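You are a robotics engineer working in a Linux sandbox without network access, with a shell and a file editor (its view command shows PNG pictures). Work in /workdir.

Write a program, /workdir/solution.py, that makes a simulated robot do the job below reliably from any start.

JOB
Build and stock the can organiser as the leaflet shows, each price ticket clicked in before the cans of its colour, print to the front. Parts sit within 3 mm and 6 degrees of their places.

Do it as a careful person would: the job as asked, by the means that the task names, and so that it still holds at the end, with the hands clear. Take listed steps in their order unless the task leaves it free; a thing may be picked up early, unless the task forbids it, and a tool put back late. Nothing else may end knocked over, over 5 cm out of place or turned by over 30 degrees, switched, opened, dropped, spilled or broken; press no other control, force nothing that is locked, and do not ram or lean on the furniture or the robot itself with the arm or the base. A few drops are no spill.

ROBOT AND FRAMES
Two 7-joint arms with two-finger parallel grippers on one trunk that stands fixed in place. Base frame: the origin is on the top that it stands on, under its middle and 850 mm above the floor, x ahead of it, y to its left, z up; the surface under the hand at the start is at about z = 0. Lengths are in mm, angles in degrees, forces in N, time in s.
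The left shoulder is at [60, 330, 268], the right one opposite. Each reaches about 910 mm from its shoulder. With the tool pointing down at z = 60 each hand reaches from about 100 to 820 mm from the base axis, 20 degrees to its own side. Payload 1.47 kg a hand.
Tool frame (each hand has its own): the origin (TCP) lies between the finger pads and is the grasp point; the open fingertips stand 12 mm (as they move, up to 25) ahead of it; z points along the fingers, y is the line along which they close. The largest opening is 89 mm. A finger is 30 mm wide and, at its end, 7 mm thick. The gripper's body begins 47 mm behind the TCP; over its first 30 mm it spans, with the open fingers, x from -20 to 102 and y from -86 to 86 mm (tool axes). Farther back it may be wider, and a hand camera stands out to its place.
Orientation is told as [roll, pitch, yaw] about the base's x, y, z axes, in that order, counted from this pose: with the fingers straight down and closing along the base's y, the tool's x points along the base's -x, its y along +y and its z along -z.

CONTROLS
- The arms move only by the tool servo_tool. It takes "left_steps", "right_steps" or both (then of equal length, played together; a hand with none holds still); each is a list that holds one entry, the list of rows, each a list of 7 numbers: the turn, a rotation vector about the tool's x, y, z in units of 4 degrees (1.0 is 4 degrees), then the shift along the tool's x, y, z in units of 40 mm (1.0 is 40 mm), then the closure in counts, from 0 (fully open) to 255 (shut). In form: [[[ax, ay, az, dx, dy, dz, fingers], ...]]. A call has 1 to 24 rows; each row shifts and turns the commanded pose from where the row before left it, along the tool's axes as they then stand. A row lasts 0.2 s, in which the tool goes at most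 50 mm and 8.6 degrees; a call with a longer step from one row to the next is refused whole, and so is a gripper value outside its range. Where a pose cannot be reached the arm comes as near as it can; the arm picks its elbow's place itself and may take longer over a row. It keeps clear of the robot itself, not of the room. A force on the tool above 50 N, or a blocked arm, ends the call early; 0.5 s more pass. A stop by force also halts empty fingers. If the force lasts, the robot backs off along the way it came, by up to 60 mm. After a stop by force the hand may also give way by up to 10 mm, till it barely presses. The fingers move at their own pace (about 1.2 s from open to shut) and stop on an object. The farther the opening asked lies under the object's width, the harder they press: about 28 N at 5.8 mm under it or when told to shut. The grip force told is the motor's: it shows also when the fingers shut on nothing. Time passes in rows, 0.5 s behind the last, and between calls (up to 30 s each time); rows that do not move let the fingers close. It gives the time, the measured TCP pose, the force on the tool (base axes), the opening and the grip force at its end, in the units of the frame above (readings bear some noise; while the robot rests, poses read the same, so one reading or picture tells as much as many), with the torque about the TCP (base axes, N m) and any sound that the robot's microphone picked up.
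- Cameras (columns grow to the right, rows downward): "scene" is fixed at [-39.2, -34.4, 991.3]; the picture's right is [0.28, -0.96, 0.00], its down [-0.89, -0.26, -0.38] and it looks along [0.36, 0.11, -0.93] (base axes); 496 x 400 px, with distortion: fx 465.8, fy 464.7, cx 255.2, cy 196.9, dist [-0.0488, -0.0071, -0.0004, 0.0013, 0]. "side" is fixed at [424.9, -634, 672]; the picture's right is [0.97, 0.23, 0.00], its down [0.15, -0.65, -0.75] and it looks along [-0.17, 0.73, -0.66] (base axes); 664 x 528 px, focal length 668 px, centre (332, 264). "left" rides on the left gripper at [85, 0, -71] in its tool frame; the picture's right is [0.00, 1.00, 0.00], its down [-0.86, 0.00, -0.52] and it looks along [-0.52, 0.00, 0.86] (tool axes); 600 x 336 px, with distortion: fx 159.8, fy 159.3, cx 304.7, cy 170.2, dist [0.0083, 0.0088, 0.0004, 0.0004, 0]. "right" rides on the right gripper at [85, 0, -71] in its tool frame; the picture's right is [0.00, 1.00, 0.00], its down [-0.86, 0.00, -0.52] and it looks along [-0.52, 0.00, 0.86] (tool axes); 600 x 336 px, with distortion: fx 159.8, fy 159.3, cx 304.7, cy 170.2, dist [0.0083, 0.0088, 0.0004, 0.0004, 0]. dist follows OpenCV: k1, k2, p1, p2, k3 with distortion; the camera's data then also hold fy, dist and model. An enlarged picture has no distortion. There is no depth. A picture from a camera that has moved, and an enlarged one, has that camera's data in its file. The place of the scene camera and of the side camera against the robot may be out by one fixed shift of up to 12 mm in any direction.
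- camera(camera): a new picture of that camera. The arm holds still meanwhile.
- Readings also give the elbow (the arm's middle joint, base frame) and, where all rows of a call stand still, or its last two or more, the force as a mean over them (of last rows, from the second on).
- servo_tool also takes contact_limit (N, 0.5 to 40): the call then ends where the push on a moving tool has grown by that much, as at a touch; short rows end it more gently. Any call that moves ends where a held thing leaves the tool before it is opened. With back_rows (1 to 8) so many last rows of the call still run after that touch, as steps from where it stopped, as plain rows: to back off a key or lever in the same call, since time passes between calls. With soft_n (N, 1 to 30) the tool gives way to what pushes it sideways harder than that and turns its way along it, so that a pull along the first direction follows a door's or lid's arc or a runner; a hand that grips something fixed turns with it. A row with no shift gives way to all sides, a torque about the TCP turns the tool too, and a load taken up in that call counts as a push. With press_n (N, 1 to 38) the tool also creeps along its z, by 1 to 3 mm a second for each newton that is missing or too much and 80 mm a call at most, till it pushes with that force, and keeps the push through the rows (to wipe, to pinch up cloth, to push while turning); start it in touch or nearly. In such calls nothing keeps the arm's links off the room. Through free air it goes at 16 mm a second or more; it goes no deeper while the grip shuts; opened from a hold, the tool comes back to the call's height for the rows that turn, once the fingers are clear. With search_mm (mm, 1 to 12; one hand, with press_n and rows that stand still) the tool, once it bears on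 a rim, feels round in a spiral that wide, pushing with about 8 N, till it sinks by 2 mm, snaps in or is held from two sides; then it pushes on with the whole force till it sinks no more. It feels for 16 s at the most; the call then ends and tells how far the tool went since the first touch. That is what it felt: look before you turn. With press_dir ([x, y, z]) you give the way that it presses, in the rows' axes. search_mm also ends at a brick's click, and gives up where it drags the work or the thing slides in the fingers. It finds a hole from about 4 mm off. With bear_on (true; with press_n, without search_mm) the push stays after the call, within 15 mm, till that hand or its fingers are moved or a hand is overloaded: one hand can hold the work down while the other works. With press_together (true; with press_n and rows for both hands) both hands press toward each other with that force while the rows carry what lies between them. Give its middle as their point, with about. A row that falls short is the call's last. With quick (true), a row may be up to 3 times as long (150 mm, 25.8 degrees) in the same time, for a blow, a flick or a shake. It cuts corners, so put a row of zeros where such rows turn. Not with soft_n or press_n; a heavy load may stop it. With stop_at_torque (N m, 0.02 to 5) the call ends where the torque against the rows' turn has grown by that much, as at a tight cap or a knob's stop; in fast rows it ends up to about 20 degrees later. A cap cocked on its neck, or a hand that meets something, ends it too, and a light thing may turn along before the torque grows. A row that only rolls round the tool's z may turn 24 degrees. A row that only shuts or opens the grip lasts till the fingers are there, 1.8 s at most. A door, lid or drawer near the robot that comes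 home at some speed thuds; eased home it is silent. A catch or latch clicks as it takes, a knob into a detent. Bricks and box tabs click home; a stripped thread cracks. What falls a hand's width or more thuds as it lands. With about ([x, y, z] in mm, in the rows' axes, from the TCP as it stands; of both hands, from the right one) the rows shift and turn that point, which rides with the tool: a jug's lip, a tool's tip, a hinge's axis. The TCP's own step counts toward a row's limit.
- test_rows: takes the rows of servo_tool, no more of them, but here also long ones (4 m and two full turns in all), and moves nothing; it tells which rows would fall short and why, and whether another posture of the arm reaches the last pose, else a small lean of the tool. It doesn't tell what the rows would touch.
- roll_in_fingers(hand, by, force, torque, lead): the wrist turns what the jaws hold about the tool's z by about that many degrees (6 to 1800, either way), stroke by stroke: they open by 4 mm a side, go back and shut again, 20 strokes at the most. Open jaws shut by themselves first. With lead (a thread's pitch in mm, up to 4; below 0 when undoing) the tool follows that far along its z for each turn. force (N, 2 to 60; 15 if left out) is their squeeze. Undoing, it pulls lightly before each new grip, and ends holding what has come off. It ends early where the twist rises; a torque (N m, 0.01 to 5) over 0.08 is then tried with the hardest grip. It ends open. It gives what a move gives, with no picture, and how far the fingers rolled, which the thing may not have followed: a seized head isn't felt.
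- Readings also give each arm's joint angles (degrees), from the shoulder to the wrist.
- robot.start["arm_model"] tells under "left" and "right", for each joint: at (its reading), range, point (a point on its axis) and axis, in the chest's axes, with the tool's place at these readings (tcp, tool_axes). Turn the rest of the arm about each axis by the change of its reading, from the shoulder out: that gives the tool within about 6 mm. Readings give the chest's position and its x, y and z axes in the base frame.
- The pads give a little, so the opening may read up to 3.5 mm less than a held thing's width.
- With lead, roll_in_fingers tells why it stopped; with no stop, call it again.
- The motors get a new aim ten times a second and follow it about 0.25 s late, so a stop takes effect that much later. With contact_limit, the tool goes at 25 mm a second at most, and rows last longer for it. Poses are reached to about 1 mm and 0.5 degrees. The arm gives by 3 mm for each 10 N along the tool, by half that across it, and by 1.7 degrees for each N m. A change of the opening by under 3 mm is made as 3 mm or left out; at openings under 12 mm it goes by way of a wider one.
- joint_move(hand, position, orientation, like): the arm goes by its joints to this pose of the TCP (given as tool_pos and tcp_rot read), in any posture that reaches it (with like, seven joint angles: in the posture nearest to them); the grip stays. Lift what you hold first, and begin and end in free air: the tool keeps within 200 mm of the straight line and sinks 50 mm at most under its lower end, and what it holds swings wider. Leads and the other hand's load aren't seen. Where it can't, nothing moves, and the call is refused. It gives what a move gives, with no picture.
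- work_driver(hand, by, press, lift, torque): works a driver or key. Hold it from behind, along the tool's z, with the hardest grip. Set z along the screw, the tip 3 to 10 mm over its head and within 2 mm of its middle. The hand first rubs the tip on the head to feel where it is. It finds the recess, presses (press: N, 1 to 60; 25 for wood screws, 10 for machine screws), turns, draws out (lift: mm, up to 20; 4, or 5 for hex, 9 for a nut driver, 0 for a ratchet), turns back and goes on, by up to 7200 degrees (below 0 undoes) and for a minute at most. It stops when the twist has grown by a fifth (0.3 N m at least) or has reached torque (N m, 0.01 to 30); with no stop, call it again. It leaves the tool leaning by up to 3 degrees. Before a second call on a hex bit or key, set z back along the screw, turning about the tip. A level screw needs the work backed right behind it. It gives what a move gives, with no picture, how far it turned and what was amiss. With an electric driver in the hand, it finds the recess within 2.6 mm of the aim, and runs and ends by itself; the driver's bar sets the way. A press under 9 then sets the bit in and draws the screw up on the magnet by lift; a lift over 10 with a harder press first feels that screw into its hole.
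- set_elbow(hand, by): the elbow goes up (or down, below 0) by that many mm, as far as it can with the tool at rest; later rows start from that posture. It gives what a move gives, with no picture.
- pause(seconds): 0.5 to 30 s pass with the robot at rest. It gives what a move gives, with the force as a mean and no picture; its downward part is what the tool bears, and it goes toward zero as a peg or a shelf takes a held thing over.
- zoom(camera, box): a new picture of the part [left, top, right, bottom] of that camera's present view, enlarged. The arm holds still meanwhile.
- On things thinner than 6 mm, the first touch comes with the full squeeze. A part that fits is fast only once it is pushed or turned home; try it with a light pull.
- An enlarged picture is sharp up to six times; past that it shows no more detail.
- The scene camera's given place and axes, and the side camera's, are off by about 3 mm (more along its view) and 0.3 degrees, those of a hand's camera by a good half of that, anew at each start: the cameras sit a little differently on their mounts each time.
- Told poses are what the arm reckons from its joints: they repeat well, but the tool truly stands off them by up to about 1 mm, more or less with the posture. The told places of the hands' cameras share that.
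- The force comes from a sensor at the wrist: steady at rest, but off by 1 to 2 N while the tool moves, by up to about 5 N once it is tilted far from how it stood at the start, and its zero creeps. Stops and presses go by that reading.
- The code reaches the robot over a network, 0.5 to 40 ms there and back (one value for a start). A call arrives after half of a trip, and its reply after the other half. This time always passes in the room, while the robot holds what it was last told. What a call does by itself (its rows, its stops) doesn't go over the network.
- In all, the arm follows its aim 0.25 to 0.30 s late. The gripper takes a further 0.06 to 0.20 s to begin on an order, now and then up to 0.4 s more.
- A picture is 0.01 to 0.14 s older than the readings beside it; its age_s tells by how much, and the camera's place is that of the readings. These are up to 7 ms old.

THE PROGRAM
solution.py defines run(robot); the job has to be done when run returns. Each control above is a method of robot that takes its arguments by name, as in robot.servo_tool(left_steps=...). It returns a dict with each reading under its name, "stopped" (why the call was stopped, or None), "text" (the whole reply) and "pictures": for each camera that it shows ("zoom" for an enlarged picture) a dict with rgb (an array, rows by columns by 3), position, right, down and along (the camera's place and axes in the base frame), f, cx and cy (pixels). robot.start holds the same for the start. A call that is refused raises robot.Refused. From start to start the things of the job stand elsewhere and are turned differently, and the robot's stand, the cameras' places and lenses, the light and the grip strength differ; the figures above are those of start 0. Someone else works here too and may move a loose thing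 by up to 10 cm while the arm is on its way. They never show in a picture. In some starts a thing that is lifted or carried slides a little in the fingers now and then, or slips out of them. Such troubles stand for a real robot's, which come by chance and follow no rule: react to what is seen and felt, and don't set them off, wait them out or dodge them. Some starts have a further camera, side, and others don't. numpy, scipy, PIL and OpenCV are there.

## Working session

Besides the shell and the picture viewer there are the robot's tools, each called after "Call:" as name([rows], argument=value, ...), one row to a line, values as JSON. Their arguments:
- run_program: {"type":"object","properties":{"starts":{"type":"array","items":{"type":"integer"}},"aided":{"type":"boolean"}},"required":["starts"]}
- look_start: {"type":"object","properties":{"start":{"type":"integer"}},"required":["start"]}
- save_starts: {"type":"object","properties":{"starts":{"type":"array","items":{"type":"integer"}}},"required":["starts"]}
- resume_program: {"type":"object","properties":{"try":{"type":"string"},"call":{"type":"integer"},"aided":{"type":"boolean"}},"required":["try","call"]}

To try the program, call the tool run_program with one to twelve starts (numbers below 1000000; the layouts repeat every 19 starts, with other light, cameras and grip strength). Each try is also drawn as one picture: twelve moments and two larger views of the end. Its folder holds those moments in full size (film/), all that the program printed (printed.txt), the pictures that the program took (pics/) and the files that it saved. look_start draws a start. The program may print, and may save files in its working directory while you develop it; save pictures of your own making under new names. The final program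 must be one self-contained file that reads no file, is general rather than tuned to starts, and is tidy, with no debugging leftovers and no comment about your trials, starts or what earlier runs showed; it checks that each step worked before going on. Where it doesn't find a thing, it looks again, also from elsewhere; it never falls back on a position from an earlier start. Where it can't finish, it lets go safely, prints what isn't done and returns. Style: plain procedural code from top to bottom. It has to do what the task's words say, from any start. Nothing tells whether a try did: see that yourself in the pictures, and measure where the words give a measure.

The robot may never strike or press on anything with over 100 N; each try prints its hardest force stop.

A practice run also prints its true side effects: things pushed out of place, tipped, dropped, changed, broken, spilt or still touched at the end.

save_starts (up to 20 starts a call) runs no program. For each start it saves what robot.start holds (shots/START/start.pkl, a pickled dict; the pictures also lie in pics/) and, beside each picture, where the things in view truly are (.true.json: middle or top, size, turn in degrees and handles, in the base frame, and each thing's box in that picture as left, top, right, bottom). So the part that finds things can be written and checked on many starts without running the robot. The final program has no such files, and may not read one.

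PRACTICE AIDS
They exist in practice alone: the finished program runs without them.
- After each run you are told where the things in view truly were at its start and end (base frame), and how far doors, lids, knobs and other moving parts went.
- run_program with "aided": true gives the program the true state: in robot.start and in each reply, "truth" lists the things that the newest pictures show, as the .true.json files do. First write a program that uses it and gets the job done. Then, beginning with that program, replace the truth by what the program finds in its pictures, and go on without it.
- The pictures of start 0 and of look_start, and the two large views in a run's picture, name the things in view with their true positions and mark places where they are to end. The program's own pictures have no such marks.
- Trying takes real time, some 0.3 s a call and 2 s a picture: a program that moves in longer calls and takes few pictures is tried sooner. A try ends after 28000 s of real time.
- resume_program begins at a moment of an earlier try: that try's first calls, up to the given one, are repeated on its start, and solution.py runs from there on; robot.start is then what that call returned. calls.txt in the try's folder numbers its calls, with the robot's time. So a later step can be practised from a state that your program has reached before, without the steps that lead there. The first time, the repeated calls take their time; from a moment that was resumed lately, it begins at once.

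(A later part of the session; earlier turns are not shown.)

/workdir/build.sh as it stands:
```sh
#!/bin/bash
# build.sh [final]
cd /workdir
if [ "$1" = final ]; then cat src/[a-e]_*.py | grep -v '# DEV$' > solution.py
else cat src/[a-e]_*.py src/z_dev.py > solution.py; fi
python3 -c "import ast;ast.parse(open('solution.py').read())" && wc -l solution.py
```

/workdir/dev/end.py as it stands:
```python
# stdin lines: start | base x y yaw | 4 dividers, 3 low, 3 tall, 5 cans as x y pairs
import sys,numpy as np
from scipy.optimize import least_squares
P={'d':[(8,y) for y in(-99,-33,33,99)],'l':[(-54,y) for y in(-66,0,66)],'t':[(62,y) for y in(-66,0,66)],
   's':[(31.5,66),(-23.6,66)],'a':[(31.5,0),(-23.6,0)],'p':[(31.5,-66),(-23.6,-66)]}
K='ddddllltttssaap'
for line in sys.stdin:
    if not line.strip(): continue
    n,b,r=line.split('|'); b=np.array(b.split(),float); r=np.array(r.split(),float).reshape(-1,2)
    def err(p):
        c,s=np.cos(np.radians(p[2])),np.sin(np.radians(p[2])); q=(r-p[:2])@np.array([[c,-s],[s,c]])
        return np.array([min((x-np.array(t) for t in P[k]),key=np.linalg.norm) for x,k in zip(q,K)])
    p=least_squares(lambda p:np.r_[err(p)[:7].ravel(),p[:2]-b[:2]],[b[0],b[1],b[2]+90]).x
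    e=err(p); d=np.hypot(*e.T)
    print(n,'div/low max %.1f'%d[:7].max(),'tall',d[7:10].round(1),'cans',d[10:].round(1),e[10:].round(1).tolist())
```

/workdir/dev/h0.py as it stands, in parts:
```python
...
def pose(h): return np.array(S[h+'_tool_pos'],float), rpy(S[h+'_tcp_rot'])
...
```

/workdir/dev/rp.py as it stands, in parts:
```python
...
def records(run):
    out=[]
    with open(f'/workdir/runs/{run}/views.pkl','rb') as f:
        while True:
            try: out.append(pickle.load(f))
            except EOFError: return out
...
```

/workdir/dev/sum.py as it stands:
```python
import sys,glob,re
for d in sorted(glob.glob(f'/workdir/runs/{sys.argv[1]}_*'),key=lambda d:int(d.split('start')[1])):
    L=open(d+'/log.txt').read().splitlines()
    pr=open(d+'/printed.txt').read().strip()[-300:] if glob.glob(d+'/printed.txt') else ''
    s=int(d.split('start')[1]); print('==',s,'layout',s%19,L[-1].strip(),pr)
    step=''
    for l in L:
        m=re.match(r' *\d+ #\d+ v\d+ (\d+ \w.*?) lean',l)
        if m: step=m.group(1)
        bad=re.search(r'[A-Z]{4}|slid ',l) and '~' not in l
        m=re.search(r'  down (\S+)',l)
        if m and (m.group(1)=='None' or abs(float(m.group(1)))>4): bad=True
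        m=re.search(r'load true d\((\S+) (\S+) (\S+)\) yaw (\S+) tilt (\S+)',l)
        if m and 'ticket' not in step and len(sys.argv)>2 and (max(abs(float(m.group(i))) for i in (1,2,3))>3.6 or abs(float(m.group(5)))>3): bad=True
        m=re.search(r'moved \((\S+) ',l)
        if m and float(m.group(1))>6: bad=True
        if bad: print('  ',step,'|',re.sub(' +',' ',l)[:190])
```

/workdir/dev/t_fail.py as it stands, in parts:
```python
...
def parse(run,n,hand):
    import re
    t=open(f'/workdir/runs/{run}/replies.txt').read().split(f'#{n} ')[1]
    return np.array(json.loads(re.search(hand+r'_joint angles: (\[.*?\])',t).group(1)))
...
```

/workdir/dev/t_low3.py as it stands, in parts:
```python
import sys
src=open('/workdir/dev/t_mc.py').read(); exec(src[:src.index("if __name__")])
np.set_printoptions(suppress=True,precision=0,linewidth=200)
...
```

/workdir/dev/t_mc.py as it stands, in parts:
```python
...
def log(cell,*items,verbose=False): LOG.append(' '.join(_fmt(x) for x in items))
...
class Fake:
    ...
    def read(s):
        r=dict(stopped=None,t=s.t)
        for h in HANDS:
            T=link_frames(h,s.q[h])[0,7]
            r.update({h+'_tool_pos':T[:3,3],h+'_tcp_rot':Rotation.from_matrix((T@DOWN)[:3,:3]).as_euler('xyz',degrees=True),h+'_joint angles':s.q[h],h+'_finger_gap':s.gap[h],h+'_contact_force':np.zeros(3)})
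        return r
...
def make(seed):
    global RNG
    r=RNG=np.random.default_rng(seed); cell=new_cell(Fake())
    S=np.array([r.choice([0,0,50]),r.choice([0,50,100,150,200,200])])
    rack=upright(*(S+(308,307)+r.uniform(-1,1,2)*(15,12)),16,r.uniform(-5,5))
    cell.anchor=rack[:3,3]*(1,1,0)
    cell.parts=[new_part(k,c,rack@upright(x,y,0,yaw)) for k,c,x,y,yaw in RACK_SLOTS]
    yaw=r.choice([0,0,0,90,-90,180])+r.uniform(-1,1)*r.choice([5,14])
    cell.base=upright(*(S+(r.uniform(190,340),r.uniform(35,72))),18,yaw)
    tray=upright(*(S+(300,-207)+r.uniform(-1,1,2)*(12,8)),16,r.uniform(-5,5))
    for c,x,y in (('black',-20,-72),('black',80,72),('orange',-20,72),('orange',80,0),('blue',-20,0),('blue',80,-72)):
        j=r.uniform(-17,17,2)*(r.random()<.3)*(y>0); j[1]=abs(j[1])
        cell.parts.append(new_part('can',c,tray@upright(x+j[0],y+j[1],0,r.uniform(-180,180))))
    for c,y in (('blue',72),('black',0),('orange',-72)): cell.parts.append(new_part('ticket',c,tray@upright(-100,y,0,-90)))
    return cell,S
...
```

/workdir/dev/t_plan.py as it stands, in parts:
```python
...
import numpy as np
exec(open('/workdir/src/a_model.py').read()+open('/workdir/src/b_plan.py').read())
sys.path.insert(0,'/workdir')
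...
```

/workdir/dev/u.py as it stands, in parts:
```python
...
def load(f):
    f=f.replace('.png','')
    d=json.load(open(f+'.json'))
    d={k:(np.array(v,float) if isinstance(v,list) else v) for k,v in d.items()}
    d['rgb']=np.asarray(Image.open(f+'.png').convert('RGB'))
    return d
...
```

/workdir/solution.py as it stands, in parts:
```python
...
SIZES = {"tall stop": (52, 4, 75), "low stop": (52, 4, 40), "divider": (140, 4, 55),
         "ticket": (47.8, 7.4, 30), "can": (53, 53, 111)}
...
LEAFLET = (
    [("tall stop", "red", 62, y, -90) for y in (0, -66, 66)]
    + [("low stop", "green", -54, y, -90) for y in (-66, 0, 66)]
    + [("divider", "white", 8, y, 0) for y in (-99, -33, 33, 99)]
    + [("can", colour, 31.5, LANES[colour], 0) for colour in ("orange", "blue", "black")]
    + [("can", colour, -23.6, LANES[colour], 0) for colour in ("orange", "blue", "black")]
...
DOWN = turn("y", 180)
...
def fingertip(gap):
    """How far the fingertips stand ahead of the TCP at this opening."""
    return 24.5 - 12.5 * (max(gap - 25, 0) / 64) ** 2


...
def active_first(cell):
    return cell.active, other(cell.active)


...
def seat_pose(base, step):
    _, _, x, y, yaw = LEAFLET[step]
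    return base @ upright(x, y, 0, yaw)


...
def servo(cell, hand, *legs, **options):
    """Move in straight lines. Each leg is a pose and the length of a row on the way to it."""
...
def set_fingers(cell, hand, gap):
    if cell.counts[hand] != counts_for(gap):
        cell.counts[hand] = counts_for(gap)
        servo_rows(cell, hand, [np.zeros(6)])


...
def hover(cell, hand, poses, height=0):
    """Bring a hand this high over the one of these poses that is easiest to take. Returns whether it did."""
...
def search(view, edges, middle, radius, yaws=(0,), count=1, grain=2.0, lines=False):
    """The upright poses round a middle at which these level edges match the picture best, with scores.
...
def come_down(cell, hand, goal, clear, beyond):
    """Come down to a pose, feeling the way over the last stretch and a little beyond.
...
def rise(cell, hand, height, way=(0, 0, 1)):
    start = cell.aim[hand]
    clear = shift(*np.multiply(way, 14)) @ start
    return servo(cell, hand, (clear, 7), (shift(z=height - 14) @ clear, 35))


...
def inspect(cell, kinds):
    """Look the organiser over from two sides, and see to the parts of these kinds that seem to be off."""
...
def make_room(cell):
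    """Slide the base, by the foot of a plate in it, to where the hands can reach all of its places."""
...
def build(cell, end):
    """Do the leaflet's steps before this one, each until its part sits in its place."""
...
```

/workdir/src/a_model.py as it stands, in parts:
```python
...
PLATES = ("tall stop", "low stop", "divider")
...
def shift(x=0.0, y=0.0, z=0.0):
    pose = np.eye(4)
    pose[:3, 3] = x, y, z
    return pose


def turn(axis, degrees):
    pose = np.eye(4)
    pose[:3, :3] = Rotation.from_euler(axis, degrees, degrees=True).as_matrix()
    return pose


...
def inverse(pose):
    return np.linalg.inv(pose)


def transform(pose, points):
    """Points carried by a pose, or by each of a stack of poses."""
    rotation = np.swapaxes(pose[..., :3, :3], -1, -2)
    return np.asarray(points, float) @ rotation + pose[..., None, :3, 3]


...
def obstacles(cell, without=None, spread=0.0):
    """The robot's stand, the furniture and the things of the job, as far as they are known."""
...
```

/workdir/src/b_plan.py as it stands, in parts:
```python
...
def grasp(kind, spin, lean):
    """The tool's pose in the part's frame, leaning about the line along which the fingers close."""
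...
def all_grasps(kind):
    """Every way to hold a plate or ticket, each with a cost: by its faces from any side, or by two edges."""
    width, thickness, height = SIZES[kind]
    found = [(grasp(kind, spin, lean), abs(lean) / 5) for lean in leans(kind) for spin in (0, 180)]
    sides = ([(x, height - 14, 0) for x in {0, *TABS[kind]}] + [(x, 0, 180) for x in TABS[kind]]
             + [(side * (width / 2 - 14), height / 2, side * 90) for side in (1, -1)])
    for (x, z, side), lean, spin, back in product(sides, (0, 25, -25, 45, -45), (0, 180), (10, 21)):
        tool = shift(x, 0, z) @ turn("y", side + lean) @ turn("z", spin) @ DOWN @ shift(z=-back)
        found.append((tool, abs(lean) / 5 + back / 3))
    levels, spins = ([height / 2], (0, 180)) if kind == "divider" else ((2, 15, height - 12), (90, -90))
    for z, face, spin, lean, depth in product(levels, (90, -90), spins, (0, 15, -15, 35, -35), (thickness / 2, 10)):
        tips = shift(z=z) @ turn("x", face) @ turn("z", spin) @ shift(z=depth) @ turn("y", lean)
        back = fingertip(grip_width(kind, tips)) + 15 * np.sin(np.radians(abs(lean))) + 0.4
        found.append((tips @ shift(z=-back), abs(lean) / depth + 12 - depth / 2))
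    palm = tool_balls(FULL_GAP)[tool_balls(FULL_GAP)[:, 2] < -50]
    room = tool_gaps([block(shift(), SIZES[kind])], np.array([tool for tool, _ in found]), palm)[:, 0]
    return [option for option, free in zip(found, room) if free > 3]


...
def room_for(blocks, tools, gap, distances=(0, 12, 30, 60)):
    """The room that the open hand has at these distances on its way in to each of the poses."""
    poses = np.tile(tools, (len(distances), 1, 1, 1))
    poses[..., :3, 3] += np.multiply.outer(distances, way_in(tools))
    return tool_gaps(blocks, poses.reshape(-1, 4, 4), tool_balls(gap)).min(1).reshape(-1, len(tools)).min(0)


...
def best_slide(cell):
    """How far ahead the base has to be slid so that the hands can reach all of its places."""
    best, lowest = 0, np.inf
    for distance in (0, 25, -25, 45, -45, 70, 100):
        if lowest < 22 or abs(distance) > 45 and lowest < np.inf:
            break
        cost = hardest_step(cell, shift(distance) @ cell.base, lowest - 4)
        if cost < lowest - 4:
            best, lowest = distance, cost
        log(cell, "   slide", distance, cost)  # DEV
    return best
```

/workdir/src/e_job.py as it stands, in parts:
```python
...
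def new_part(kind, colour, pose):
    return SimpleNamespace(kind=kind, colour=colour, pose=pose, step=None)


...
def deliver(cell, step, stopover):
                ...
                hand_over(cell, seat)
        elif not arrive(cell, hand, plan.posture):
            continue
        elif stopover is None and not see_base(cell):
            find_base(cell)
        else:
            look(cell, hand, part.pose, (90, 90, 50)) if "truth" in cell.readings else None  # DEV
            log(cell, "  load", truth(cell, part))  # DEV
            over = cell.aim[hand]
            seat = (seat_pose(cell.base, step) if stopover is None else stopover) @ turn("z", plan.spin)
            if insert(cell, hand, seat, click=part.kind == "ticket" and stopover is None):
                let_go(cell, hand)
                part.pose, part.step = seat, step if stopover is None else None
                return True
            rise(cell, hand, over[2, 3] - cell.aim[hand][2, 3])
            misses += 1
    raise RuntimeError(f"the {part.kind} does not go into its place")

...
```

```bash
cd /workdir && export OMP_NUM_THREADS=1 OPENBLAS_NUM_THREADS=1; python3 - <<'EOF'
p='src/b_plan.py'; s=open(p).read()
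s=s.replace('''    found = [(grasp(kind, spin, lean), abs(lean) / 5) for lean in leans(kind) for spin in (0, 180)]
''','''    found = [(grasp(kind, spin, lean), abs(lean) / 5 + spin % 180 / 20)
             for lean in leans(kind) for spin in range(0, 360, 90 if "stop" in kind else 180)]
''')
s=s.replace("for distance in (0, 25, -25, 45, -45, 70, 100):","for distance in (0, 25, -25, 45, -45, 70, 100, 130):")
open(p,'w').write(s)
EOF
python3 - <<'EOF'
import glob,re,pickle,sys
sys.argv=['x']
exec(open('/workdir/dev/rp.py').read())
out={}
for d in sorted(glob.glob('/workdir/runs/02[6-9]_start*')):
    k=int(d.split('start')[1]); 
    try: R=records(os.path.basename(d))
    except Exception as e: continue
    r=next((r for r in R if len(r['state']['parts'])==19 and len(r['state']['corrections'])==2),None)
    if r and all(p.step is None for p in r['state']['parts']): out[k%19]=(k,r['state']['anchor'],r['state']['base'],[(p.kind,p.colour,p.pose) for p in r['state']['parts']])
print(sorted(out)); pickle.dump(out,open('/workdir/v/layouts.pkl','wb'))
EOF
python3 - <<'EOF'
p='/workdir/dev/t_mc.py'; s=open(p).read()
s=s.replace("    S=np.array([r.choice","""    if seed>=1900:
        k,anchor,base,parts=pickle.load(open('/workdir/v/layouts.pkl','rb'))[seed%19]
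        J=shift(*r.uniform(-6,6,2)); J2=shift(*r.uniform(-2,2,2))@J; a=shift(*anchor); J=J@a@turn('z',r.uniform(-.5,.5))@inverse(a)
        cell.anchor=transform(J,[anchor])[0]; cell.base=J2@base; cell.parts=[new_part(k,c,(J if k in PLATES else J2)@p) for k,c,p in parts]
        return cell,seed%19
    S=np.array([r.choice""")
open(p,'w').write(s)
EOF
(for s in 25 27; do python3 dev/t_mc.py $s $((s+1)); done) & python3 dev/t_mc.py 142 > v/m142.txt; wait; cut -c1-200 v/m142.txt | head -40
```

```text
[0, 1, 2, 3, 4, 5, 6, 7, 8, 9, 10, 11, 12, 13, 14, 15, 16, 17, 18]
25 ok S [0 0] base <338.6 64.1 18.0|-3.1> slid 0 x0 maxcost 49 stopovers 1 t 504 cpu 92 ['5 low stop green left lean (fallen 30.0 ', 'NO DELIVERY <190.0 302.6 16.0|-91.3>', 'NO PUSH 2 False']
27 ok S [  0 200] base <191.5 242.4 18.0|8.1> slid 131 x1 maxcost 21 stopovers 0 t 475 cpu 33 []
142 ok S [0 0] base <224.2 44.4 18.0|11.4> slid 0 x0 maxcost 51 stopovers 1 t 481 cpu 74 ['5 low stop green left lean (fallen 30.0 ', 'NO DELIVERY <193.6 302.3 16.0|-85.4>']
calibration view right <224.2 44.4 18.0|11.4> 1
calibration view right <224.2 44.4 18.0|11.4> 1
correction (0.00 0.00 0.00) 0.00
calibration view left <224.2 44.4 18.0|11.4> 1
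calibration view left <224.2 44.4 18.0|11.4> 1
correction (0.00 0.00 0.00) 0.00
0 tall stop red right lean 15 cost 12.4 None
1 tall stop red right lean 0 cost 4.5 None
2 tall stop red right lean 0 cost 1.8 None
3 low stop green right lean 30 cost 19.3 None
4 low stop green right lean 0 cost 1.9 None
   slide 0 inf
   slide 25 inf
   slide -25 inf
   slide 45 inf
   slide -45 inf
   slide 70 inf
   slide 100 inf
   slide 130 inf
5 low stop green left lean (fallen 30.0 0 52 19.1 26) cost 51.2 None
NO DELIVERY <193.6 302.3 16.0|-85.4>
5 low stop green left lean 45 cost 19.7 None
6 divider white left lean 0 cost 8.3 None
7 divider white left lean 0 cost 4.8 None
8 divider white left lean 0 cost 6.6 None
9 divider white left lean 0 cost 3.3 None
   slide 0 13.9
inspect 1 (0.04 -0.05 0.36 -1.1 0.28 0.11 0.22 0.30 -0.14 0.37)
inspect 1 (0.04 -0.05 0.36 -1.1 0.28 0.11 0.22 0.30 -0.14 0.37)
10 can orange right lean 0 cost 6.5 None
11 can blue right lean 0 cost 8.1 None
RIGHTING 11
12 can black right lean 0 cost 9.9 None
13 can orange right lean 0 cost 2.3 None
14 can blue right lean 0 cost 12.5 None
15 can black right lean 0 cost 7.7 None
16 ticket blue right lean 0 cost 6.6 None
17 ticket orange left lean -10 cost 15.0 <195.7 -136.6 16.0|-89.5>
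17 ticket orange left lean 7 cost 14.2 None
```

```bash
cd /workdir && export OMP_NUM_THREADS=1 OPENBLAS_NUM_THREADS=1; cat > dev/x_lean.py <<'EOF'


def tip(cell, step, side):
    part = next(p for p in cell.parts if p.step == step)
    seat = seat_pose(cell.base, step); away = -side * seat[:3, 1]
    top = shift(*away * 22) @ seat @ shift(z=SIZES[part.kind][2] - 10)
    tools = np.array([top @ turn("z", spin) @ DOWN @ shift(z=-fingertip(16)) for spin in (90, -90)])
    if not any(hover(cell, hand, tools, 70) for hand in active_first(cell)):
        log(cell, "CANNOT TIP"); return
    hand, over = cell.active, cell.aim[cell.active]
    beside = shift(z=-70) @ over
    set_fingers(cell, hand, 16); come_down(cell, hand, beside, 16, 0)
    servo(cell, hand, (shift(*away * -(5 + SIZES[part.kind][2] * 0.085)) @ beside, 1), contact_limit=4)
    servo(cell, hand, (beside, 3)); rise(cell, hand, 70)
    log(cell, "TIPPED", step, side)


def do_job(cell):
    build(cell, 10)
    make_room(cell)
    tip(cell, 6, -1); tip(cell, 8, 1); tip(cell, 1, -1)
    inspect(cell, PLATES)
    tip(cell, 0, 1); tip(cell, 2, 1)
    build(cell, len(LEAFLET))
    inspect(cell, ("can", "tall stop"))
    build(cell, len(LEAFLET))


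_plan_transfer = plan_transfer
def plan_transfer(cell, part, seat, deeper=0):
    if part.kind == "low stop" and part.pose[0, 3] < 203 and 360 < part.pose[1, 3] < 395 and getattr(part, "step", None) is None:
        return None
    return _plan_transfer(cell, part, seat, deeper)
EOF
./build.sh; cat dev/x_lean.py >> solution.py; nohup python3 dev/t_mc.py 1900 1976 > v/mc_a.txt 2>&1 &
```

```text
2108 solution.py
```

Call:
run_program(starts=[134,136,141,133,135])

```text
start 134: the program ran to its end; ended at 916 s after 630 calls; force stops 0; side effects: none; picture: runs/030_start134/film.png
truly, at the start (base frame, mm): organiser base middle [266.0, 48.0, 9.0], turned -94.0 degrees; lane divider middle [347.0, 390.0, 39.0], turned -3.0 degrees; lane divider middle [344.0, 334.0, 39.0], turned -3.0 degrees; lane divider middle [341.0, 278.0, 39.0], turned -3.0 degrees; lane divider middle [338.0, 222.0, 39.0], turned -3.0 degrees; low stop middle [197.0, 386.0, 31.0], turned -93.0 degrees; low stop middle [193.0, 314.0, 31.0], turned -93.0 degrees; low stop middle [189.0, 242.0, 31.0], turned -93.0 degrees; tall stop middle [242.0, 384.0, 49.0], turned -93.0 degrees; tall stop middle [238.0, 312.0, 49.0], turned -93.0 degrees; tall stop middle [234.0, 240.0, 49.0], turned -93.0 degrees; stout can middle [274.0, -273.0, 72.0], turned 0.0 degrees; stout can middle [382.0, -121.0, 72.0], turned -96.0 degrees; pale ale can middle [273.0, -129.0, 72.0], turned 25.0 degrees; pale ale can middle [373.0, -201.0, 72.0], turned 0.0 degrees; pilsner can middle [273.0, -201.0, 72.0], turned 50.0 degrees
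truly, at the end (base frame, mm): organiser base middle [266.0, 48.0, 9.0], turned -94.0 degrees; lane divider middle [268.0, -52.0, 41.0], turned 176.0 degrees; lane divider middle [272.0, 14.0, 41.0], turned 176.0 degrees; lane divider middle [277.0, 80.0, 41.0], turned 176.0 degrees; lane divider middle [282.0, 146.0, 41.0], turned -4.0 degrees; low stop middle [217.0, 118.0, 33.0], turned -94.0 degrees; low stop middle [208.0, -14.0, 33.0], turned 86.0 degrees; low stop middle [212.0, 52.0, 33.0], turned -94.0 degrees; tall stop middle [328.0, 44.0, 51.0], turned -94.0 degrees; tall stop middle [323.0, -22.0, 51.0], turned -94.0 degrees; tall stop middle [333.0, 110.0, 51.0], turned -94.0 degrees; stout can middle [304.0, 111.0, 74.0], turned -4.0 degrees; stout can middle [248.0, 116.0, 74.0], turned -5.0 degrees; pale ale can middle [243.0, 50.0, 74.0], turned -5.0 degrees; pale ale can middle [298.0, 46.0, 74.0], turned -4.0 degrees; pilsner can middle [239.0, -16.0, 74.0], turned -4.0 degrees
The organiser is built and stocked.

start 136: the program ran to its end; ended at 839 s after 606 calls; force stops 0; side effects: none; picture: runs/030_start136/film.png
truly, at the start (base frame, mm): organiser base middle [284.0, 253.0, 9.0], turned -88.0 degrees; lane divider middle [335.0, 597.0, 39.0], turned 4.0 degrees; lane divider middle [339.0, 541.0, 39.0], turned 4.0 degrees; lane divider middle [343.0, 485.0, 39.0], turned 4.0 degrees; lane divider middle [347.0, 429.0, 39.0], turned 4.0 degrees; low stop middle [187.0, 574.0, 31.0], turned -86.0 degrees; low stop middle [192.0, 502.0, 31.0], turned -86.0 degrees; low stop middle [197.0, 430.0, 31.0], turned -86.0 degrees; tall stop middle [232.0, 577.0, 49.0], turned -86.0 degrees; tall stop middle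 [237.0, 505.0, 49.0], turned -86.0 degrees; tall stop middle [242.0, 434.0, 49.0], turned -86.0 degrees; stout can middle [280.0, -79.0, 72.0], turned 0.0 degrees; stout can middle [380.0, 65.0, 72.0], turned -25.0 degrees; pale ale can middle [280.0, 65.0, 72.0], turned 25.0 degrees; pale ale can middle [380.0, -7.0, 72.0], turned 0.0 degrees; pilsner can middle [280.0, -7.0, 72.0], turned 50.0 degrees
truly, at the end (base frame, mm): organiser base middle [330.0, 253.0, 9.0], turned -88.0 degrees; lane divider middle [341.0, 154.0, 41.0], turned -178.0 degrees; lane divider middle [339.0, 220.0, 41.0], turned 2.0 degrees; lane divider middle [336.0, 286.0, 41.0], turned -178.0 degrees; lane divider middle [334.0, 352.0, 41.0], turned 2.0 degrees; low stop middle [279.0, 185.0, 33.0], turned -88.0 degrees; low stop middle [276.0, 251.0, 33.0], turned 92.0 degrees; low stop middle [274.0, 316.0, 33.0], turned 92.0 degrees; tall stop middle [392.0, 255.0, 51.0], turned -88.0 degrees; tall stop middle [394.0, 189.0, 51.0], turned -88.0 degrees; tall stop middle [390.0, 322.0, 51.0], turned -88.0 degrees; stout can middle [360.0, 320.0, 74.0], turned -1.0 degrees; stout can middle [305.0, 318.0, 74.0], turned 2.0 degrees; pale ale can middle [307.0, 252.0, 74.0], turned 2.0 degrees; pale ale can middle [362.0, 254.0, 74.0], turned 2.0 degrees; pilsner can middle [309.0, 185.0, 74.0], turned 1.0 degrees
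The organiser is built and stocked.

start 141: the program ran to its end; ended at 888 s after 628 calls; force stops 0; side effects: none; picture: runs/030_start141/film.png
truly, at the start (base frame, mm): organiser base middle [256.0, 259.0, 9.0], turned -87.0 degrees; lane divider middle [355.0, 591.0, 39.0], turned 0.0 degrees; lane divider middle [355.0, 535.0, 39.0], turned 0.0 degrees; lane divider middle [355.0, 479.0, 39.0], turned 0.0 degrees; lane divider middle [355.0, 423.0, 39.0], turned 0.0 degrees; low stop middle [205.0, 579.0, 31.0], turned -90.0 degrees; low stop middle [205.0, 507.0, 31.0], turned -90.0 degrees; low stop middle [205.0, 435.0, 31.0], turned -90.0 degrees; tall stop middle [250.0, 579.0, 49.0], turned -90.0 degrees; tall stop middle [250.0, 507.0, 49.0], turned -90.0 degrees; tall stop middle [250.0, 435.0, 49.0], turned -90.0 degrees; stout can middle [280.0, -79.0, 72.0], turned 0.0 degrees; stout can middle [380.0, 65.0, 72.0], turned -25.0 degrees; pale ale can middle [267.0, 82.0, 72.0], turned -157.0 degrees; pale ale can middle [380.0, -7.0, 72.0], turned 0.0 degrees; pilsner can middle [280.0, -7.0, 72.0], turned 50.0 degrees
truly, at the end (base frame, mm): organiser base middle [344.0, 259.0, 9.0], turned -87.0 degrees; lane divider middle [357.0, 161.0, 41.0], turned 3.0 degrees; lane divider middle [353.0, 227.0, 41.0], turned -177.0 degrees; lane divider middle [349.0, 293.0, 41.0], turned -177.0 degrees; lane divider middle [346.0, 359.0, 41.0], turned 3.0 degrees; low stop middle [294.0, 191.0, 33.0], turned -87.0 degrees; low stop middle [290.0, 256.0, 33.0], turned 93.0 degrees; low stop middle [286.0, 322.0, 33.0], turned -87.0 degrees; tall stop middle [406.0, 262.0, 51.0], turned -87.0 degrees; tall stop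 middle [409.0, 197.0, 51.0], turned -87.0 degrees; tall stop middle [402.0, 329.0, 51.0], turned -87.0 degrees; stout can middle [372.0, 328.0, 74.0], turned 1.0 degrees; stout can middle [317.0, 324.0, 74.0], turned 3.0 degrees; pale ale can middle [321.0, 257.0, 74.0], turned -176.0 degrees; pale ale can middle [375.0, 260.0, 74.0], turned 3.0 degrees; pilsner can middle [378.0, 195.0, 74.0], turned 3.0 degrees
The organiser is built and stocked.

start 133: the program ran to its end; ended at 853 s after 605 calls; force stops 0; side effects: none; picture: runs/030_start133/film.png
truly, at the start (base frame, mm): organiser base middle [287.0, 57.0, 9.0], turned -89.0 degrees; lane divider middle [355.0, 391.0, 39.0], turned 0.0 degrees; lane divider middle [355.0, 335.0, 39.0], turned 0.0 degrees; lane divider middle [355.0, 279.0, 39.0], turned 0.0 degrees; lane divider middle [355.0, 223.0, 39.0], turned 0.0 degrees; low stop middle [205.0, 379.0, 31.0], turned -90.0 degrees; low stop middle [205.0, 307.0, 31.0], turned -90.0 degrees; low stop middle [205.0, 235.0, 31.0], turned -90.0 degrees; tall stop middle [250.0, 379.0, 49.0], turned -90.0 degrees; tall stop middle [250.0, 307.0, 49.0], turned -90.0 degrees; tall stop middle [250.0, 235.0, 49.0], turned -90.0 degrees; stout can middle [285.0, -274.0, 72.0], turned 4.0 degrees; stout can middle [375.0, -124.0, 72.0], turned -21.0 degrees; pale ale can middle [276.0, -130.0, 72.0], turned 29.0 degrees; pale ale can middle [380.0, -196.0, 72.0], turned 4.0 degrees; pilsner can middle [280.0, -202.0, 72.0], turned 54.0 degrees
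truly, at the end (base frame, mm): organiser base middle [287.0, 57.0, 9.0], turned -89.0 degrees; lane divider middle [295.0, -42.0, 41.0], turned -179.0 degrees; lane divider middle [295.0, 24.0, 41.0], turned 1.0 degrees; lane divider middle [294.0, 91.0, 41.0], turned 1.0 degrees; lane divider middle [294.0, 156.0, 41.0], turned 1.0 degrees; low stop middle [233.0, -9.0, 33.0], turned 90.0 degrees; low stop middle [232.0, 57.0, 33.0], turned -89.0 degrees; low stop middle [232.0, 123.0, 33.0], turned -89.0 degrees; tall stop middle [349.0, 58.0, 51.0], turned -89.0 degrees; tall stop middle [349.0, -8.0, 51.0], turned -89.0 degrees; tall stop middle [348.0, 124.0, 51.0], turned -89.0 degrees; stout can middle [318.0, 124.0, 74.0], turned 1.0 degrees; stout can middle [263.0, 123.0, 74.0], turned 1.0 degrees; pale ale can middle [264.0, 57.0, 74.0], turned 0.0 degrees; pale ale can middle [318.0, 58.0, 74.0], turned -1.0 degrees; pilsner can middle [263.0, -9.0, 74.0], turned -1.0 degrees
The organiser is built and stocked.

start 135: the program ran to its end; ended at 839 s after 594 calls; force stops 0; side effects: none; picture: runs/030_start135/film.png
truly, at the start (base frame, mm): organiser base middle [252.0, 72.0, 9.0], turned 175.0 degrees; lane divider middle [354.0, 394.0, 39.0], turned 3.0 degrees; lane divider middle [357.0, 338.0, 39.0], turned 3.0 degrees; lane divider middle [360.0, 282.0, 39.0], turned 3.0 degrees; lane divider middle [363.0, 226.0, 39.0], turned 3.0 degrees; low stop middle [205.0, 375.0, 31.0], turned -87.0 degrees; low stop middle [209.0, 303.0, 31.0], turned -87.0 degrees; low stop middle [212.0, 231.0, 31.0], turned -87.0 degrees; tall stop middle [250.0, 377.0, 49.0], turned -87.0 degrees; tall stop middle [253.0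, 305.0, 49.0], turned -87.0 degrees; tall stop middle [257.0, 233.0, 49.0], turned -87.0 degrees; stout can middle [280.0, -279.0, 72.0], turned 0.0 degrees; stout can middle [380.0, -135.0, 72.0], turned -25.0 degrees; pale ale can middle [280.0, -135.0, 72.0], turned 25.0 degrees; pale ale can middle [380.0, -207.0, 72.0], turned 0.0 degrees; pilsner can middle [280.0, -207.0, 72.0], turned 50.0 degrees
truly, at the end (base frame, mm): organiser base middle [252.0, 72.0, 9.0], turned 175.0 degrees; lane divider middle [153.0, 73.0, 41.0], turned -95.0 degrees; lane divider middle [219.0, 67.0, 41.0], turned -95.0 degrees; lane divider middle [285.0, 61.0, 41.0], turned 85.0 degrees; lane divider middle [351.0, 56.0, 41.0], turned 85.0 degrees; low stop middle [191.0, 132.0, 33.0], turned -5.0 degrees; low stop middle [257.0, 126.0, 33.0], turned 176.0 degrees; low stop middle [323.0, 121.0, 33.0], turned 176.0 degrees; tall stop middle [247.0, 10.0, 51.0], turned -5.0 degrees; tall stop middle [182.0, 16.0, 51.0], turned -5.0 degrees; tall stop middle [314.0, 5.0, 51.0], turned 175.0 degrees; stout can middle [316.0, 35.0, 74.0], turned 84.0 degrees; stout can middle [321.0, 91.0, 74.0], turned 86.0 degrees; pale ale can middle [255.0, 96.0, 74.0], turned 84.0 degrees; pale ale can middle [251.0, 41.0, 74.0], turned 86.0 degrees; pilsner can middle [189.0, 102.0, 74.0], turned 85.0 degrees
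The organiser is built and stocked.
```

```bash
cd /workdir; python3 dev/sum.py 030 | cut -c1-170; grep -hE "inspect|pushed" runs/030_start13{4,6}/log.txt | cut -c1-150; python3 dev/end.py <<'EOF'
134|266 48 -94|268 -52 272 14 277 80 282 146 217 118 208 -14 212 52 328 44 323 -22 333 110 304 111 248 116 243 50 298 46 239 -16
136|330 253 -88|341 154 339 220 336 286 334 352 279 185 276 251 274 316 392 255 394 189 390 322 360 320 305 318 307 252 362 254 309 185
141|344 259 -87|357 161 353 227 349 293 346 359 294 191 290 256 286 322 406 262 409 197 402 329 372 328 317 324 321 257 375 260 378 195
133|287 57 -89|295 -42 295 24 294 91 294 156 233 -9 232 57 232 123 349 58 349 -8 348 124 318 124 263 123 264 57 318 58 263 -9
135|252 72 175|153 73 219 67 285 61 351 56 191 132 257 126 323 121 247 10 182 16 314 5 316 35 321 91 255 96 251 41 189 102
EOF
grep -vE '^[0-9]+ ok .*\[\]$' v/mc_a.txt | cut -c1-200; wc -l v/mc_a.txt
```

```text
== 133 layout 0 853 #605 v100 end 1500.3 The organiser is built and stocked.
   9 divider white left |  350 #269 v53 TIPPED 6 -1
   9 divider white left |  360 #275 v53 TIPPED 8 1
   9 divider white left |  371 #281 v53 TIPPED 1 -1
   9 divider white left |  384 #290 v56 RIGHTING 1
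   9 divider white left |  399 #302 v58 RIGHTING 8
   9 divider white left |  414 #314 v60 RIGHTING 6
   9 divider white left |  437 #329 v61 TIPPED 0 1
   9 divider white left |  447 #335 v61 TIPPED 2 1
   12 can black left |  563 #405 v70 RIGHTING 12
   18 ticket black left |  798 #563 v94 RIGHTING 2
   18 ticket black left |  814 #576 v96 RIGHTING 0
   18 ticket black left |  828 #588 v98 RIGHTING 13
== 134 layout 1 916 #630 v93 end 1626.7 The organiser is built and stocked.
   5 low stop green left |  264 #176 v32 NO DELIVERY <193.0 314.8 16.0|-93.2>
   9 divider white left |  427 #292 v47 TIPPED 6 -1
   9 divider white left |  436 #298 v47 TIPPED 8 1
   9 divider white left |  447 #304 v47 TIPPED 1 -1
   9 divider white left |  460 #313 v50 RIGHTING 1
   9 divider white left |  474 #325 v52 RIGHTING 8
   9 divider white left |  489 #337 v54 RIGHTING 6
   9 divider white left |  513 #352 v55 TIPPED 0 1
   9 divider white left |  522 #358 v55 TIPPED 2 1
   15 can black right |  723 #491 v73 RIGHTING 15
   15 can black right |  741 #506 v75 RIGHTING 15
   18 ticket black left |  885 #606 v90 RIGHTING 2
   18 ticket black left |  900 #619 v92 RIGHTING 0
== 135 layout 2 839 #594 v96 end 1490.2 The organiser is built and stocked.
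   9 divider white left |  345 #269 v53 TIPPED 6 -1
   9 divider white left |  355 #275 v53 TIPPED 8 1
   9 divider white left |  366 #281 v53 TIPPED 1 -1
   9 divider white left |  380 #290 v56 RIGHTING 1
   9 divider white left |  395 #302 v58 RIGHTING 8
   9 divider white left |  410 #314 v60 RIGHTING 6
   9 divider white left |  432 #329 v61 TIPPED 0 1
   9 divider white left |  441 #335 v61 TIPPED 2 1
   18 ticket black left |  794 #561 v92 RIGHTING 2
   18 ticket black left |  809 #571 v93 RIGHTING 2
   18 ticket black left |  824 #583 v95 RIGHTING 0
== 136 layout 3 839 #606 v99 end 1533.4 The organiser is built and stocked.
   5 low stop green left |  201 #162 v33 down 8.7 0 (0.50 -0.70 -0.40) ()
   9 divider white left |  336 #255 v47 slid (47.1 -0.50 -0.40) (-16.0 -0.20 10.2)
   9 divider white left |  354 #269 v49 TIPPED 6 -1
   9 divider white left |  362 #275 v49 TIPPED 8 1
   9 divider white left |  377 #281 v49 TIPPED 1 -1
   9 divider white left |  389 #290 v52 RIGHTING 2
   9 divider white left |  408 #303 v54 RIGHTING 1
   9 divider white left |  425 #315 v56 RIGHTING 8
   9 divider white left |  439 #327 v58 RIGHTING 6
   9 divider white left |  462 #342 v59 TIPPED 0 1
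   9 divider white left |  472 #348 v59 TIPPED 2 1
   10 can orange left |  504 #369 v62 RIGHTING 10
   12 can black left |  588 #427 v70 RIGHTING 12
   18 ticket black left |  791 #572 v93 RIGHTING 2
   18 ticket black left |  815 #589 v96 RIGHTING 0
== 141 layout 8 888 #628 v105 end 1590.8 The organiser is built and stocked.
   4 low stop green left |  225 #172 v37 slid (68.9 0.50 -0.60) (-17.3 -1.0 12.3)
   7 divider white left |  306 #233 v47 down 5.3 0 (-0.50 0.10 1.7) ()
   9 divider white left |  378 #283 v55 slid (23.6 0.00 0.00) (-16.4 0.90 11.0)
   9 divider white left |  385 #291 v57 RIGHTING 0
   9 divider white left |  410 #308 v58 TIPPED 6 -1
   9 divider white left |  419 #314 v58 TIPPED 8 1
   9 divider white left |  434 #320 v58 TIPPED 1 -1
   9 divider white left |  447 #329 v61 RIGHTING 1
   9 divider white left |  462 #341 v63 RIGHTING 8
   9 divider white left |  479 #353 v65 RIGHTING 6
   9 divider white left |  503 #368 v66 TIPPED 0 1
   9 divider white left |  512 #374 v66 TIPPED 2 1
   11 can blue left |  562 #406 v70 STOP joint_move stopped (left hand): the held thing left the tool; the commanded pose is now the measured one
   11 can blue left |  562 #406 v70 HEARD thud
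   11 can blue left |  562 #406 v70 SLIPPED OUT (thud)
   11 can blue left |  562 #406 v70 LOST can blue <380.1 -78.7 16.0|24.0> (405.4 59.4 166.4) (thud)
   11 can blue left |  594 #429 v75 STOP servo_tool stopped in row 6 (left hand): the held thing left the tool; the commanded pose is now the measured one
   11 can blue left |  594 #429 v75 SLIPPED OUT (thud)
   18 ticket black left |  849 #602 v102 RIGHTING 2
   18 ticket black left |  870 #617 v104 RIGHTING 0
 449 #307 v48 inspect 0.67 (0.08 -6.0 -0.04 -0.49 0.12 0.05 -0.09 5.3 -0.42 -5.5)
 455 #310 v49 inspect 0.72 (0.30 -6.4 -0.22 -0.74 0.02 -0.12 -0.07 5.3 0.11 -5.5)
 466 #317 v50   pushed (10.5 -0.16 0.30) (-0.10 0.30 -0.40)
 482 #329 v52   pushed (-1.0 -10.6 -0.80) (-0.10 0.40 -0.70)
 496 #341 v54   pushed (1.1 10.9 -1.00) (0.00 0.20 -0.60)
 872 #600 v88 inspect 0.57 (7.0 0.15 6.8 1.0 0.86 1.8 0.54 0.00 0.80)
 879 #603 v89 inspect 0.53 (7.4 -0.74 7.4 2.1 1.2 5.2 0.79 0.64 1.5)
 893 #611 v90   pushed (-10.6 0.73 -0.10) (-0.10 0.40 -0.30)
 906 #623 v92   pushed (-10.4 0.46 -0.10) (0.10 0.40 -0.40)
 379 #284 v50 inspect 0.69 (5.8 -6.4 0.24 -0.20 -0.01 -0.01 -0.08 5.7 0.01 -5.3)
 385 #287 v51 inspect 0.72 (6.3 -0.30 0.19 -0.12 -0.19 0.14 -0.03 5.7 -0.03 -5.4)
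 398 #294 v52   pushed (-10.7 -0.50 -0.50) (-0.50 0.30 -0.50)
 418 #307 v54   pushed (10.8 0.34 -0.20) (-0.50 0.20 -0.50)
 432 #319 v56   pushed (0.51 -11.4 0.20) (-0.20 0.00 -0.50)
 447 #331 v58   pushed (-0.52 10.4 0.10) (-0.60 0.30 -0.30)
 780 #566 v91 inspect 0.74 (7.0 False -1.9 0.92 1.0 False 2.2 0.72 0.85)
 787 #569 v92 inspect 0.61 (7.5 False 7.5 0.58 0.81 2.8 1.8 0.41 False)
 802 #577 v93   pushed (-10.0 -0.86 -0.20) (0.10 0.20 -0.50)
 824 #593 v96   pushed (-11.4 -0.31 0.70) (0.30 0.30 -0.40)
134 div/low max 0.8 tall [0.7 0.7 0.8] cans [1.4 0.7 0.5 0.4 0.9] [[1.4, -0.3], [0.3, 0.7], [0.0, 0.5], [0.1, 0.4], [0.8, 0.4]]
136 div/low max 0.9 tall [0.2 0.3 1.2] cans [1.1 1.2 0.7 0.7 0.9] [[1.1, 0.1], [1.2, 0.2], [0.7, 0.1], [0.7, 0.1], [0.2, -0.9]]
141 div/low max 0.8 tall [1.1 0.3 0.3] cans [1.1 0.8 1.4 1.3 0.9] [[0.8, 0.8], [0.8, -0.0], [0.9, -1.1], [-0.1, -1.2], [-0.9, -0.3]]
133 div/low max 0.8 tall [0.6 0.4 0.4] cans [0.7 0.5 1.1 0.6 0.3] [[0.4, 0.6], [0.5, -0.1], [1.1, -0.1], [0.0, 0.6], [-0.3, -0.1]]
135 div/low max 0.6 tall [0.6 0.5 1. ] cans [0.5 1.1 0.5 1.2 0.7] [[0.3, 0.4], [-0.8, 0.7], [-0.2, 0.5], [-0.2, 1.2], [-0.6, 0.2]]
1913 ok S 13 base <247.5 230.0 18.0|97.8> slid 0 x0 maxcost 16 stopovers 0 t 443 cpu 22 ['NO PUSH 2 False']
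1932 ok S 13 base <250.3 229.9 18.0|97.8> slid 0 x0 maxcost 15 stopovers 0 t 420 cpu 22 ['NO PUSH 2 False']
1935 ok S 16 base <268.8 251.1 18.0|88.3> slid 0 x0 maxcost 18 stopovers 0 t 409 cpu 20 ['NO PUSH 2 False']
1951 ok S 13 base <249.9 237.3 18.0|97.8> slid 0 x0 maxcost 16 stopovers 0 t 414 cpu 27 ['NO PUSH 2 False']
1958 ok S 1 base <258.3 56.0 18.0|-4.0> slid 0 x0 maxcost 48 stopovers 1 t 491 cpu 98 ['5 low stop green left lean (fallen 30.0 ', 'NO DELIVERY <187.1 316.0 16.0|-93.0>']
69 v/mc_a.txt
```

```bash
cd /workdir && export OMP_NUM_THREADS=1 OPENBLAS_NUM_THREADS=1; python3 - <<'EOF'
p='src/e_job.py'; s=open(p).read()
old=s[s.index('    tools = np.array([top @ turn("z", spin)'):s.index('    hand, over = cell.active, cell.aim[cell.active]')]
new='''    for lean, hand in product((0, 25, -25), active_first(cell)):
        tools = np.array([top @ turn("zy", (spin, lean)) @ DOWN @ shift(z=-fingertip(gap)) for spin in (90, -90)])
        if hover(cell, hand, tools[room_for(obstacles(cell, part), tools, gap) > 1], height):
            break
    else:
        return False
'''
s=s.replace(old,new).replace('    hand, over = cell.active, cell.aim[cell.active]\n    beside','    over = cell.aim[hand]\n    beside')
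open(p,'w').write(s)
EOF
grep -n "def push_upright" -A28 src/e_job.py; pkill -f t_mc.py; (for s in 1913 1932 1935; do python3 dev/t_mc.py $s $((s+1)); done) & (for s in 1951 25; do python3 dev/t_mc.py $s $((s+1)); done); wait
```

```text
491:def push_upright(cell, part):
492-    """Push the top of a leaning plate back with the side of the fingers. Returns whether a hand could get at it."""
493-    seat, gap, stroke, height = seat_pose(cell.base, part.step), 16, 11, 70
494-    away = seat[:3, 1] * np.sign(overhang(cell, part, part.pose))
495-    top = shift(*away * (FINGER_WIDTH / 2 + 2 + stroke)) @ seat @ shift(z=SIZES[part.kind][2] - 10)
496-    for lean, hand in product((0, 25, -25), active_first(cell)):
497-        tools = np.array([top @ turn("zy", (spin, lean)) @ DOWN @ shift(z=-fingertip(gap)) for spin in (90, -90)])
498-        if hover(cell, hand, tools[room_for(obstacles(cell, part), tools, gap) > 1], height):
499-            break
500-    else:
501-        return False
502-    over = cell.aim[hand]
503-    beside = shift(z=-height) @ over
504-    set_fingers(cell, hand, gap)
505-    above = come_down(cell, hand, beside, 16, 0)
506-    if above is not None and above < 4:
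507-        servo(cell, hand, (shift(*away * -stroke) @ beside, 1), contact_limit=5)
508-        log(cell, "  pushed", (tool_pose(cell, hand) - beside)[:3, 3], reading(cell, hand, "contact_force"))  # DEV
509-        servo(cell, hand, (beside, 3))
510-    rise(cell, hand, over[2, 3] - cell.aim[hand][2, 3])
511-    part.pose = seat
512-    return look_from_behind(cell, part)
513-
514-
515-def settle(cell, part):
516-    """Check a part that has been put in, and right it if need be. One that is out of its place is loose again."""
517-    stocked = any(item.kind == "can" and item.step is not None for item in cell.parts)
518-    for _ in range(3):
519-        if not see_part(cell, part) and (part.kind == "can" or not stocked):
1951 ok S 13 base <249.9 237.3 18.0|97.8> slid 0 x0 maxcost 16 stopovers 0 t 425 cpu 28 []
1913 ok S 13 base <247.5 230.0 18.0|97.8> slid 0 x0 maxcost 16 stopovers 0 t 454 cpu 30 []
1932 ok S 13 base <250.3 229.9 18.0|97.8> slid 0 x0 maxcost 15 stopovers 0 t 430 cpu 26 []
1935 ok S 16 base <268.8 251.1 18.0|88.3> slid 0 x0 maxcost 18 stopovers 0 t 418 cpu 23 []
25 ok S [0 0] base <338.6 64.1 18.0|-3.1> slid 0 x0 maxcost 49 stopovers 1 t 504 cpu 78 ['5 low stop green left lean (fallen 30.0 ', 'NO DELIVERY <190.0 302.6 16.0|-91.3>', 'NO PUSH 2 False']
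```

```bash
cd /workdir && python3 - <<'EOF'
import glob,re
n=0
for d in sorted(glob.glob('runs/0*_start*')):
    try: L=open(d+'/log.txt').read().splitlines()
    except: continue
    src=open(d+'/solution.py').read()
    if 'DROP' in src or int(d[5:8])<14: continue
    n+=1; step=''; out=[]
    for i,l in enumerate(L):
        m=re.match(r' *\d+ #\d+ v\d+ (\d+ \w.*?) lean',l)
        if m: step=m.group(1)
        if 'left the tool' in l:
            kind=re.search(r'STOP (\w+)',l); row=re.search(r'row (\d+)',l)
            nxt=' '.join(x for x in L[i+1:i+12])
            out.append('%s %s%s%s%s'%(' '.join(step.split()[1:-2]),kind and kind.group(1)[:5],row and row.group(1) or '',' LOST' if 'LOST' in nxt else '',' fallen' if 'fallen' in ' '.join(L[i+1:i+25]) else ''))
    if out: print(d[5:],out)
print(n)
EOF
```

```text
020_start38 ['ticket servo6 LOST']
020_start39 ['low stop servo5 LOST']
020_start40 ['divider servo5 LOST']
020_start41 ['tall stop servo5 LOST']
020_start50 ['low stop servo5 LOST']
020_start51 ['can servo5 LOST', 'can servo5 LOST']
021_start38 ['divider servo5 LOST', 'tall stop servo2 LOST']
021_start41 ['tall stop servo5 LOST']
021_start51 ['tall stop servo4']
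022_start59 ['low stop servo6', 'low stop servo6', 'can servo6']
022_start65 ['can servo6', 'can servo6']
028_start100 ['can servo6']
028_start106 ['divider servo5']
028_start108 ['can joint LOST']
028_start111 ['divider servo5 LOST fallen', 'can servo7 LOST']
029_start117 ['divider servo5']
029_start122 ['divider servo5']
029_start126 ['low stop servo5', 'low stop servo5', 'divider servo5']
029_start127 ['low stop servo4 LOST']
029_start130 ['tall stop joint LOST fallen', 'divider servo5']
030_start141 ['can joint LOST', 'can servo6']
69
```

```bash
cd /workdir && cat > dev/lint.py <<'EOF'
import ast,sys,builtins,symtable
src=open(sys.argv[1]).read(); T=ast.parse(src); L=src.splitlines()
top={}
for n in T.body:
    if isinstance(n,ast.FunctionDef): top[n.name]=n
    elif isinstance(n,ast.Assign):
        for t in n.targets:
            for m in ast.walk(t):
                if isinstance(m,ast.Name): top[m.id]=n
    elif isinstance(n,(ast.Import,ast.ImportFrom)):
        for a in n.names: top[a.asname or a.name]=n
loads={m.id for m in ast.walk(T) if isinstance(m,ast.Name) and isinstance(m.ctx,ast.Load)}
print('unused top',[k for k in top if k not in loads and k!='run'])
for f in [n for n in ast.walk(T) if isinstance(n,ast.FunctionDef)]:
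    st={m.id for m in ast.walk(f) if isinstance(m,ast.Name) and isinstance(m.ctx,ast.Store)}|{a.arg for a in f.args.args}
    ld={m.id for m in ast.walk(f) if isinstance(m,ast.Name) and isinstance(m.ctx,ast.Load)}
    if st-ld-{'_'}: print('unused in',f.name,st-ld-{'_'})
    sh=[x for x in st if x in top or hasattr(builtins,x) and x!='_']
    if sh: print('shadows in',f.name,sh)
    for h in ast.walk(f):
        if isinstance(h,ast.ExceptHandler) and h.name: st.add(h.name)
allst={m.id for m in ast.walk(T) if isinstance(m,ast.Name) and isinstance(m.ctx,ast.Store)}|{a.arg for m in ast.walk(T) if isinstance(m,ast.arguments) for a in m.args+([m.vararg] if m.vararg else [])+([m.kwarg] if m.kwarg else [])}|{m.name for m in ast.walk(T) if isinstance(m,(ast.FunctionDef,ast.ExceptHandler))}
print('undefined',[x for x in loads if x not in top and x not in allst and not hasattr(builtins,x)])
print('long',[(i+1,len(l)) for i,l in enumerate(L) if len(l)>int(sys.argv[2])])
print('lines',len(L),'functions',sum(isinstance(n,ast.FunctionDef) for n in T.body))
print('no doc',[n.name for n in T.body if isinstance(n,ast.FunctionDef) and not ast.get_docstring(n) and n.end_lineno-n.lineno>5])
EOF
cat src/[a-e]_*.py | grep -v '# DEV$' > v/final.py; python3 dev/lint.py v/final.py 115; awk 'length>115{print NR": "$0}' v/final.py
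```

```text
unused top []
shadows in measure_edges ['profile']
unused in search {'score'}
shadows in surface_colours ['facing']
unused in find_rack {'score'}
unused in hand_over {'stopped'}
undefined []
long [(486, 116), (551, 123), (713, 121), (1022, 119), (1127, 121), (1128, 117), (1363, 120), (1454, 117), (1541, 118), (1710, 116), (1846, 116), (1984, 118)]
lines 2013 functions 165
no doc ['ticket_colour', 'survey', 'do_job', 'run']
486:     for z, face, spin, lean, depth in product(levels, (90, -90), spins, (0, 15, -15, 35, -35), (thickness / 2, 10)):
551:     return np.array([all(np.abs(posture - failed).max() > 12 for failed in cell.failed[hand]) for posture in joints], bool)
713:             options.append((cost + (delivery.cost if delivery else 60 + 20 * abs(hand_overs(kind, taking) - 1)), taking))
1022:         label = [(side * LABEL[0] / 2, -thickness / 2, LABEL[top]) for side, top in ((-1, 1), (-1, 2), (1, 2), (1, 1))]
1127:     across, along = np.c_[np.cos(angles), np.sin(angles), 0 * angles], np.c_[np.sin(angles), -np.cos(angles), 0 * angles]
1128:     return np.concatenate([np.c_[across * radius + (0, 0, SIZES["can"][2]), along, np.tile(TINTS["white"], (120, 1))]
1363:     fits = [fit_freely(views, part, pose @ turn("z", spin), (2, 1.2)) for pose in poses + [part.pose] for spin in spins]
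1454:         if not hover(cell, hand, [upright(x, y, 200, yaw) @ shift(out) @ DOWN for yaw in yaws for out in (20, -20)]):
1541:         tops = [carried(levelled(inverse(middle) @ item.pose), top_edges(item.kind, item.colour)) for item in members]
1710:     if not arrive(cell, giver, plan.postures[giver]) or servo(cell, giver, (plan.pose @ inverse(held.in_hand), 20)):
1846:     """Push the top of a leaning plate back with the side of the fingers. Returns whether a hand could get at it."""
1984:         any(arrive(cell, hand, posture) for posture in [plan.posture for plan in plans if plan] + list(over_rack[:4]))
```

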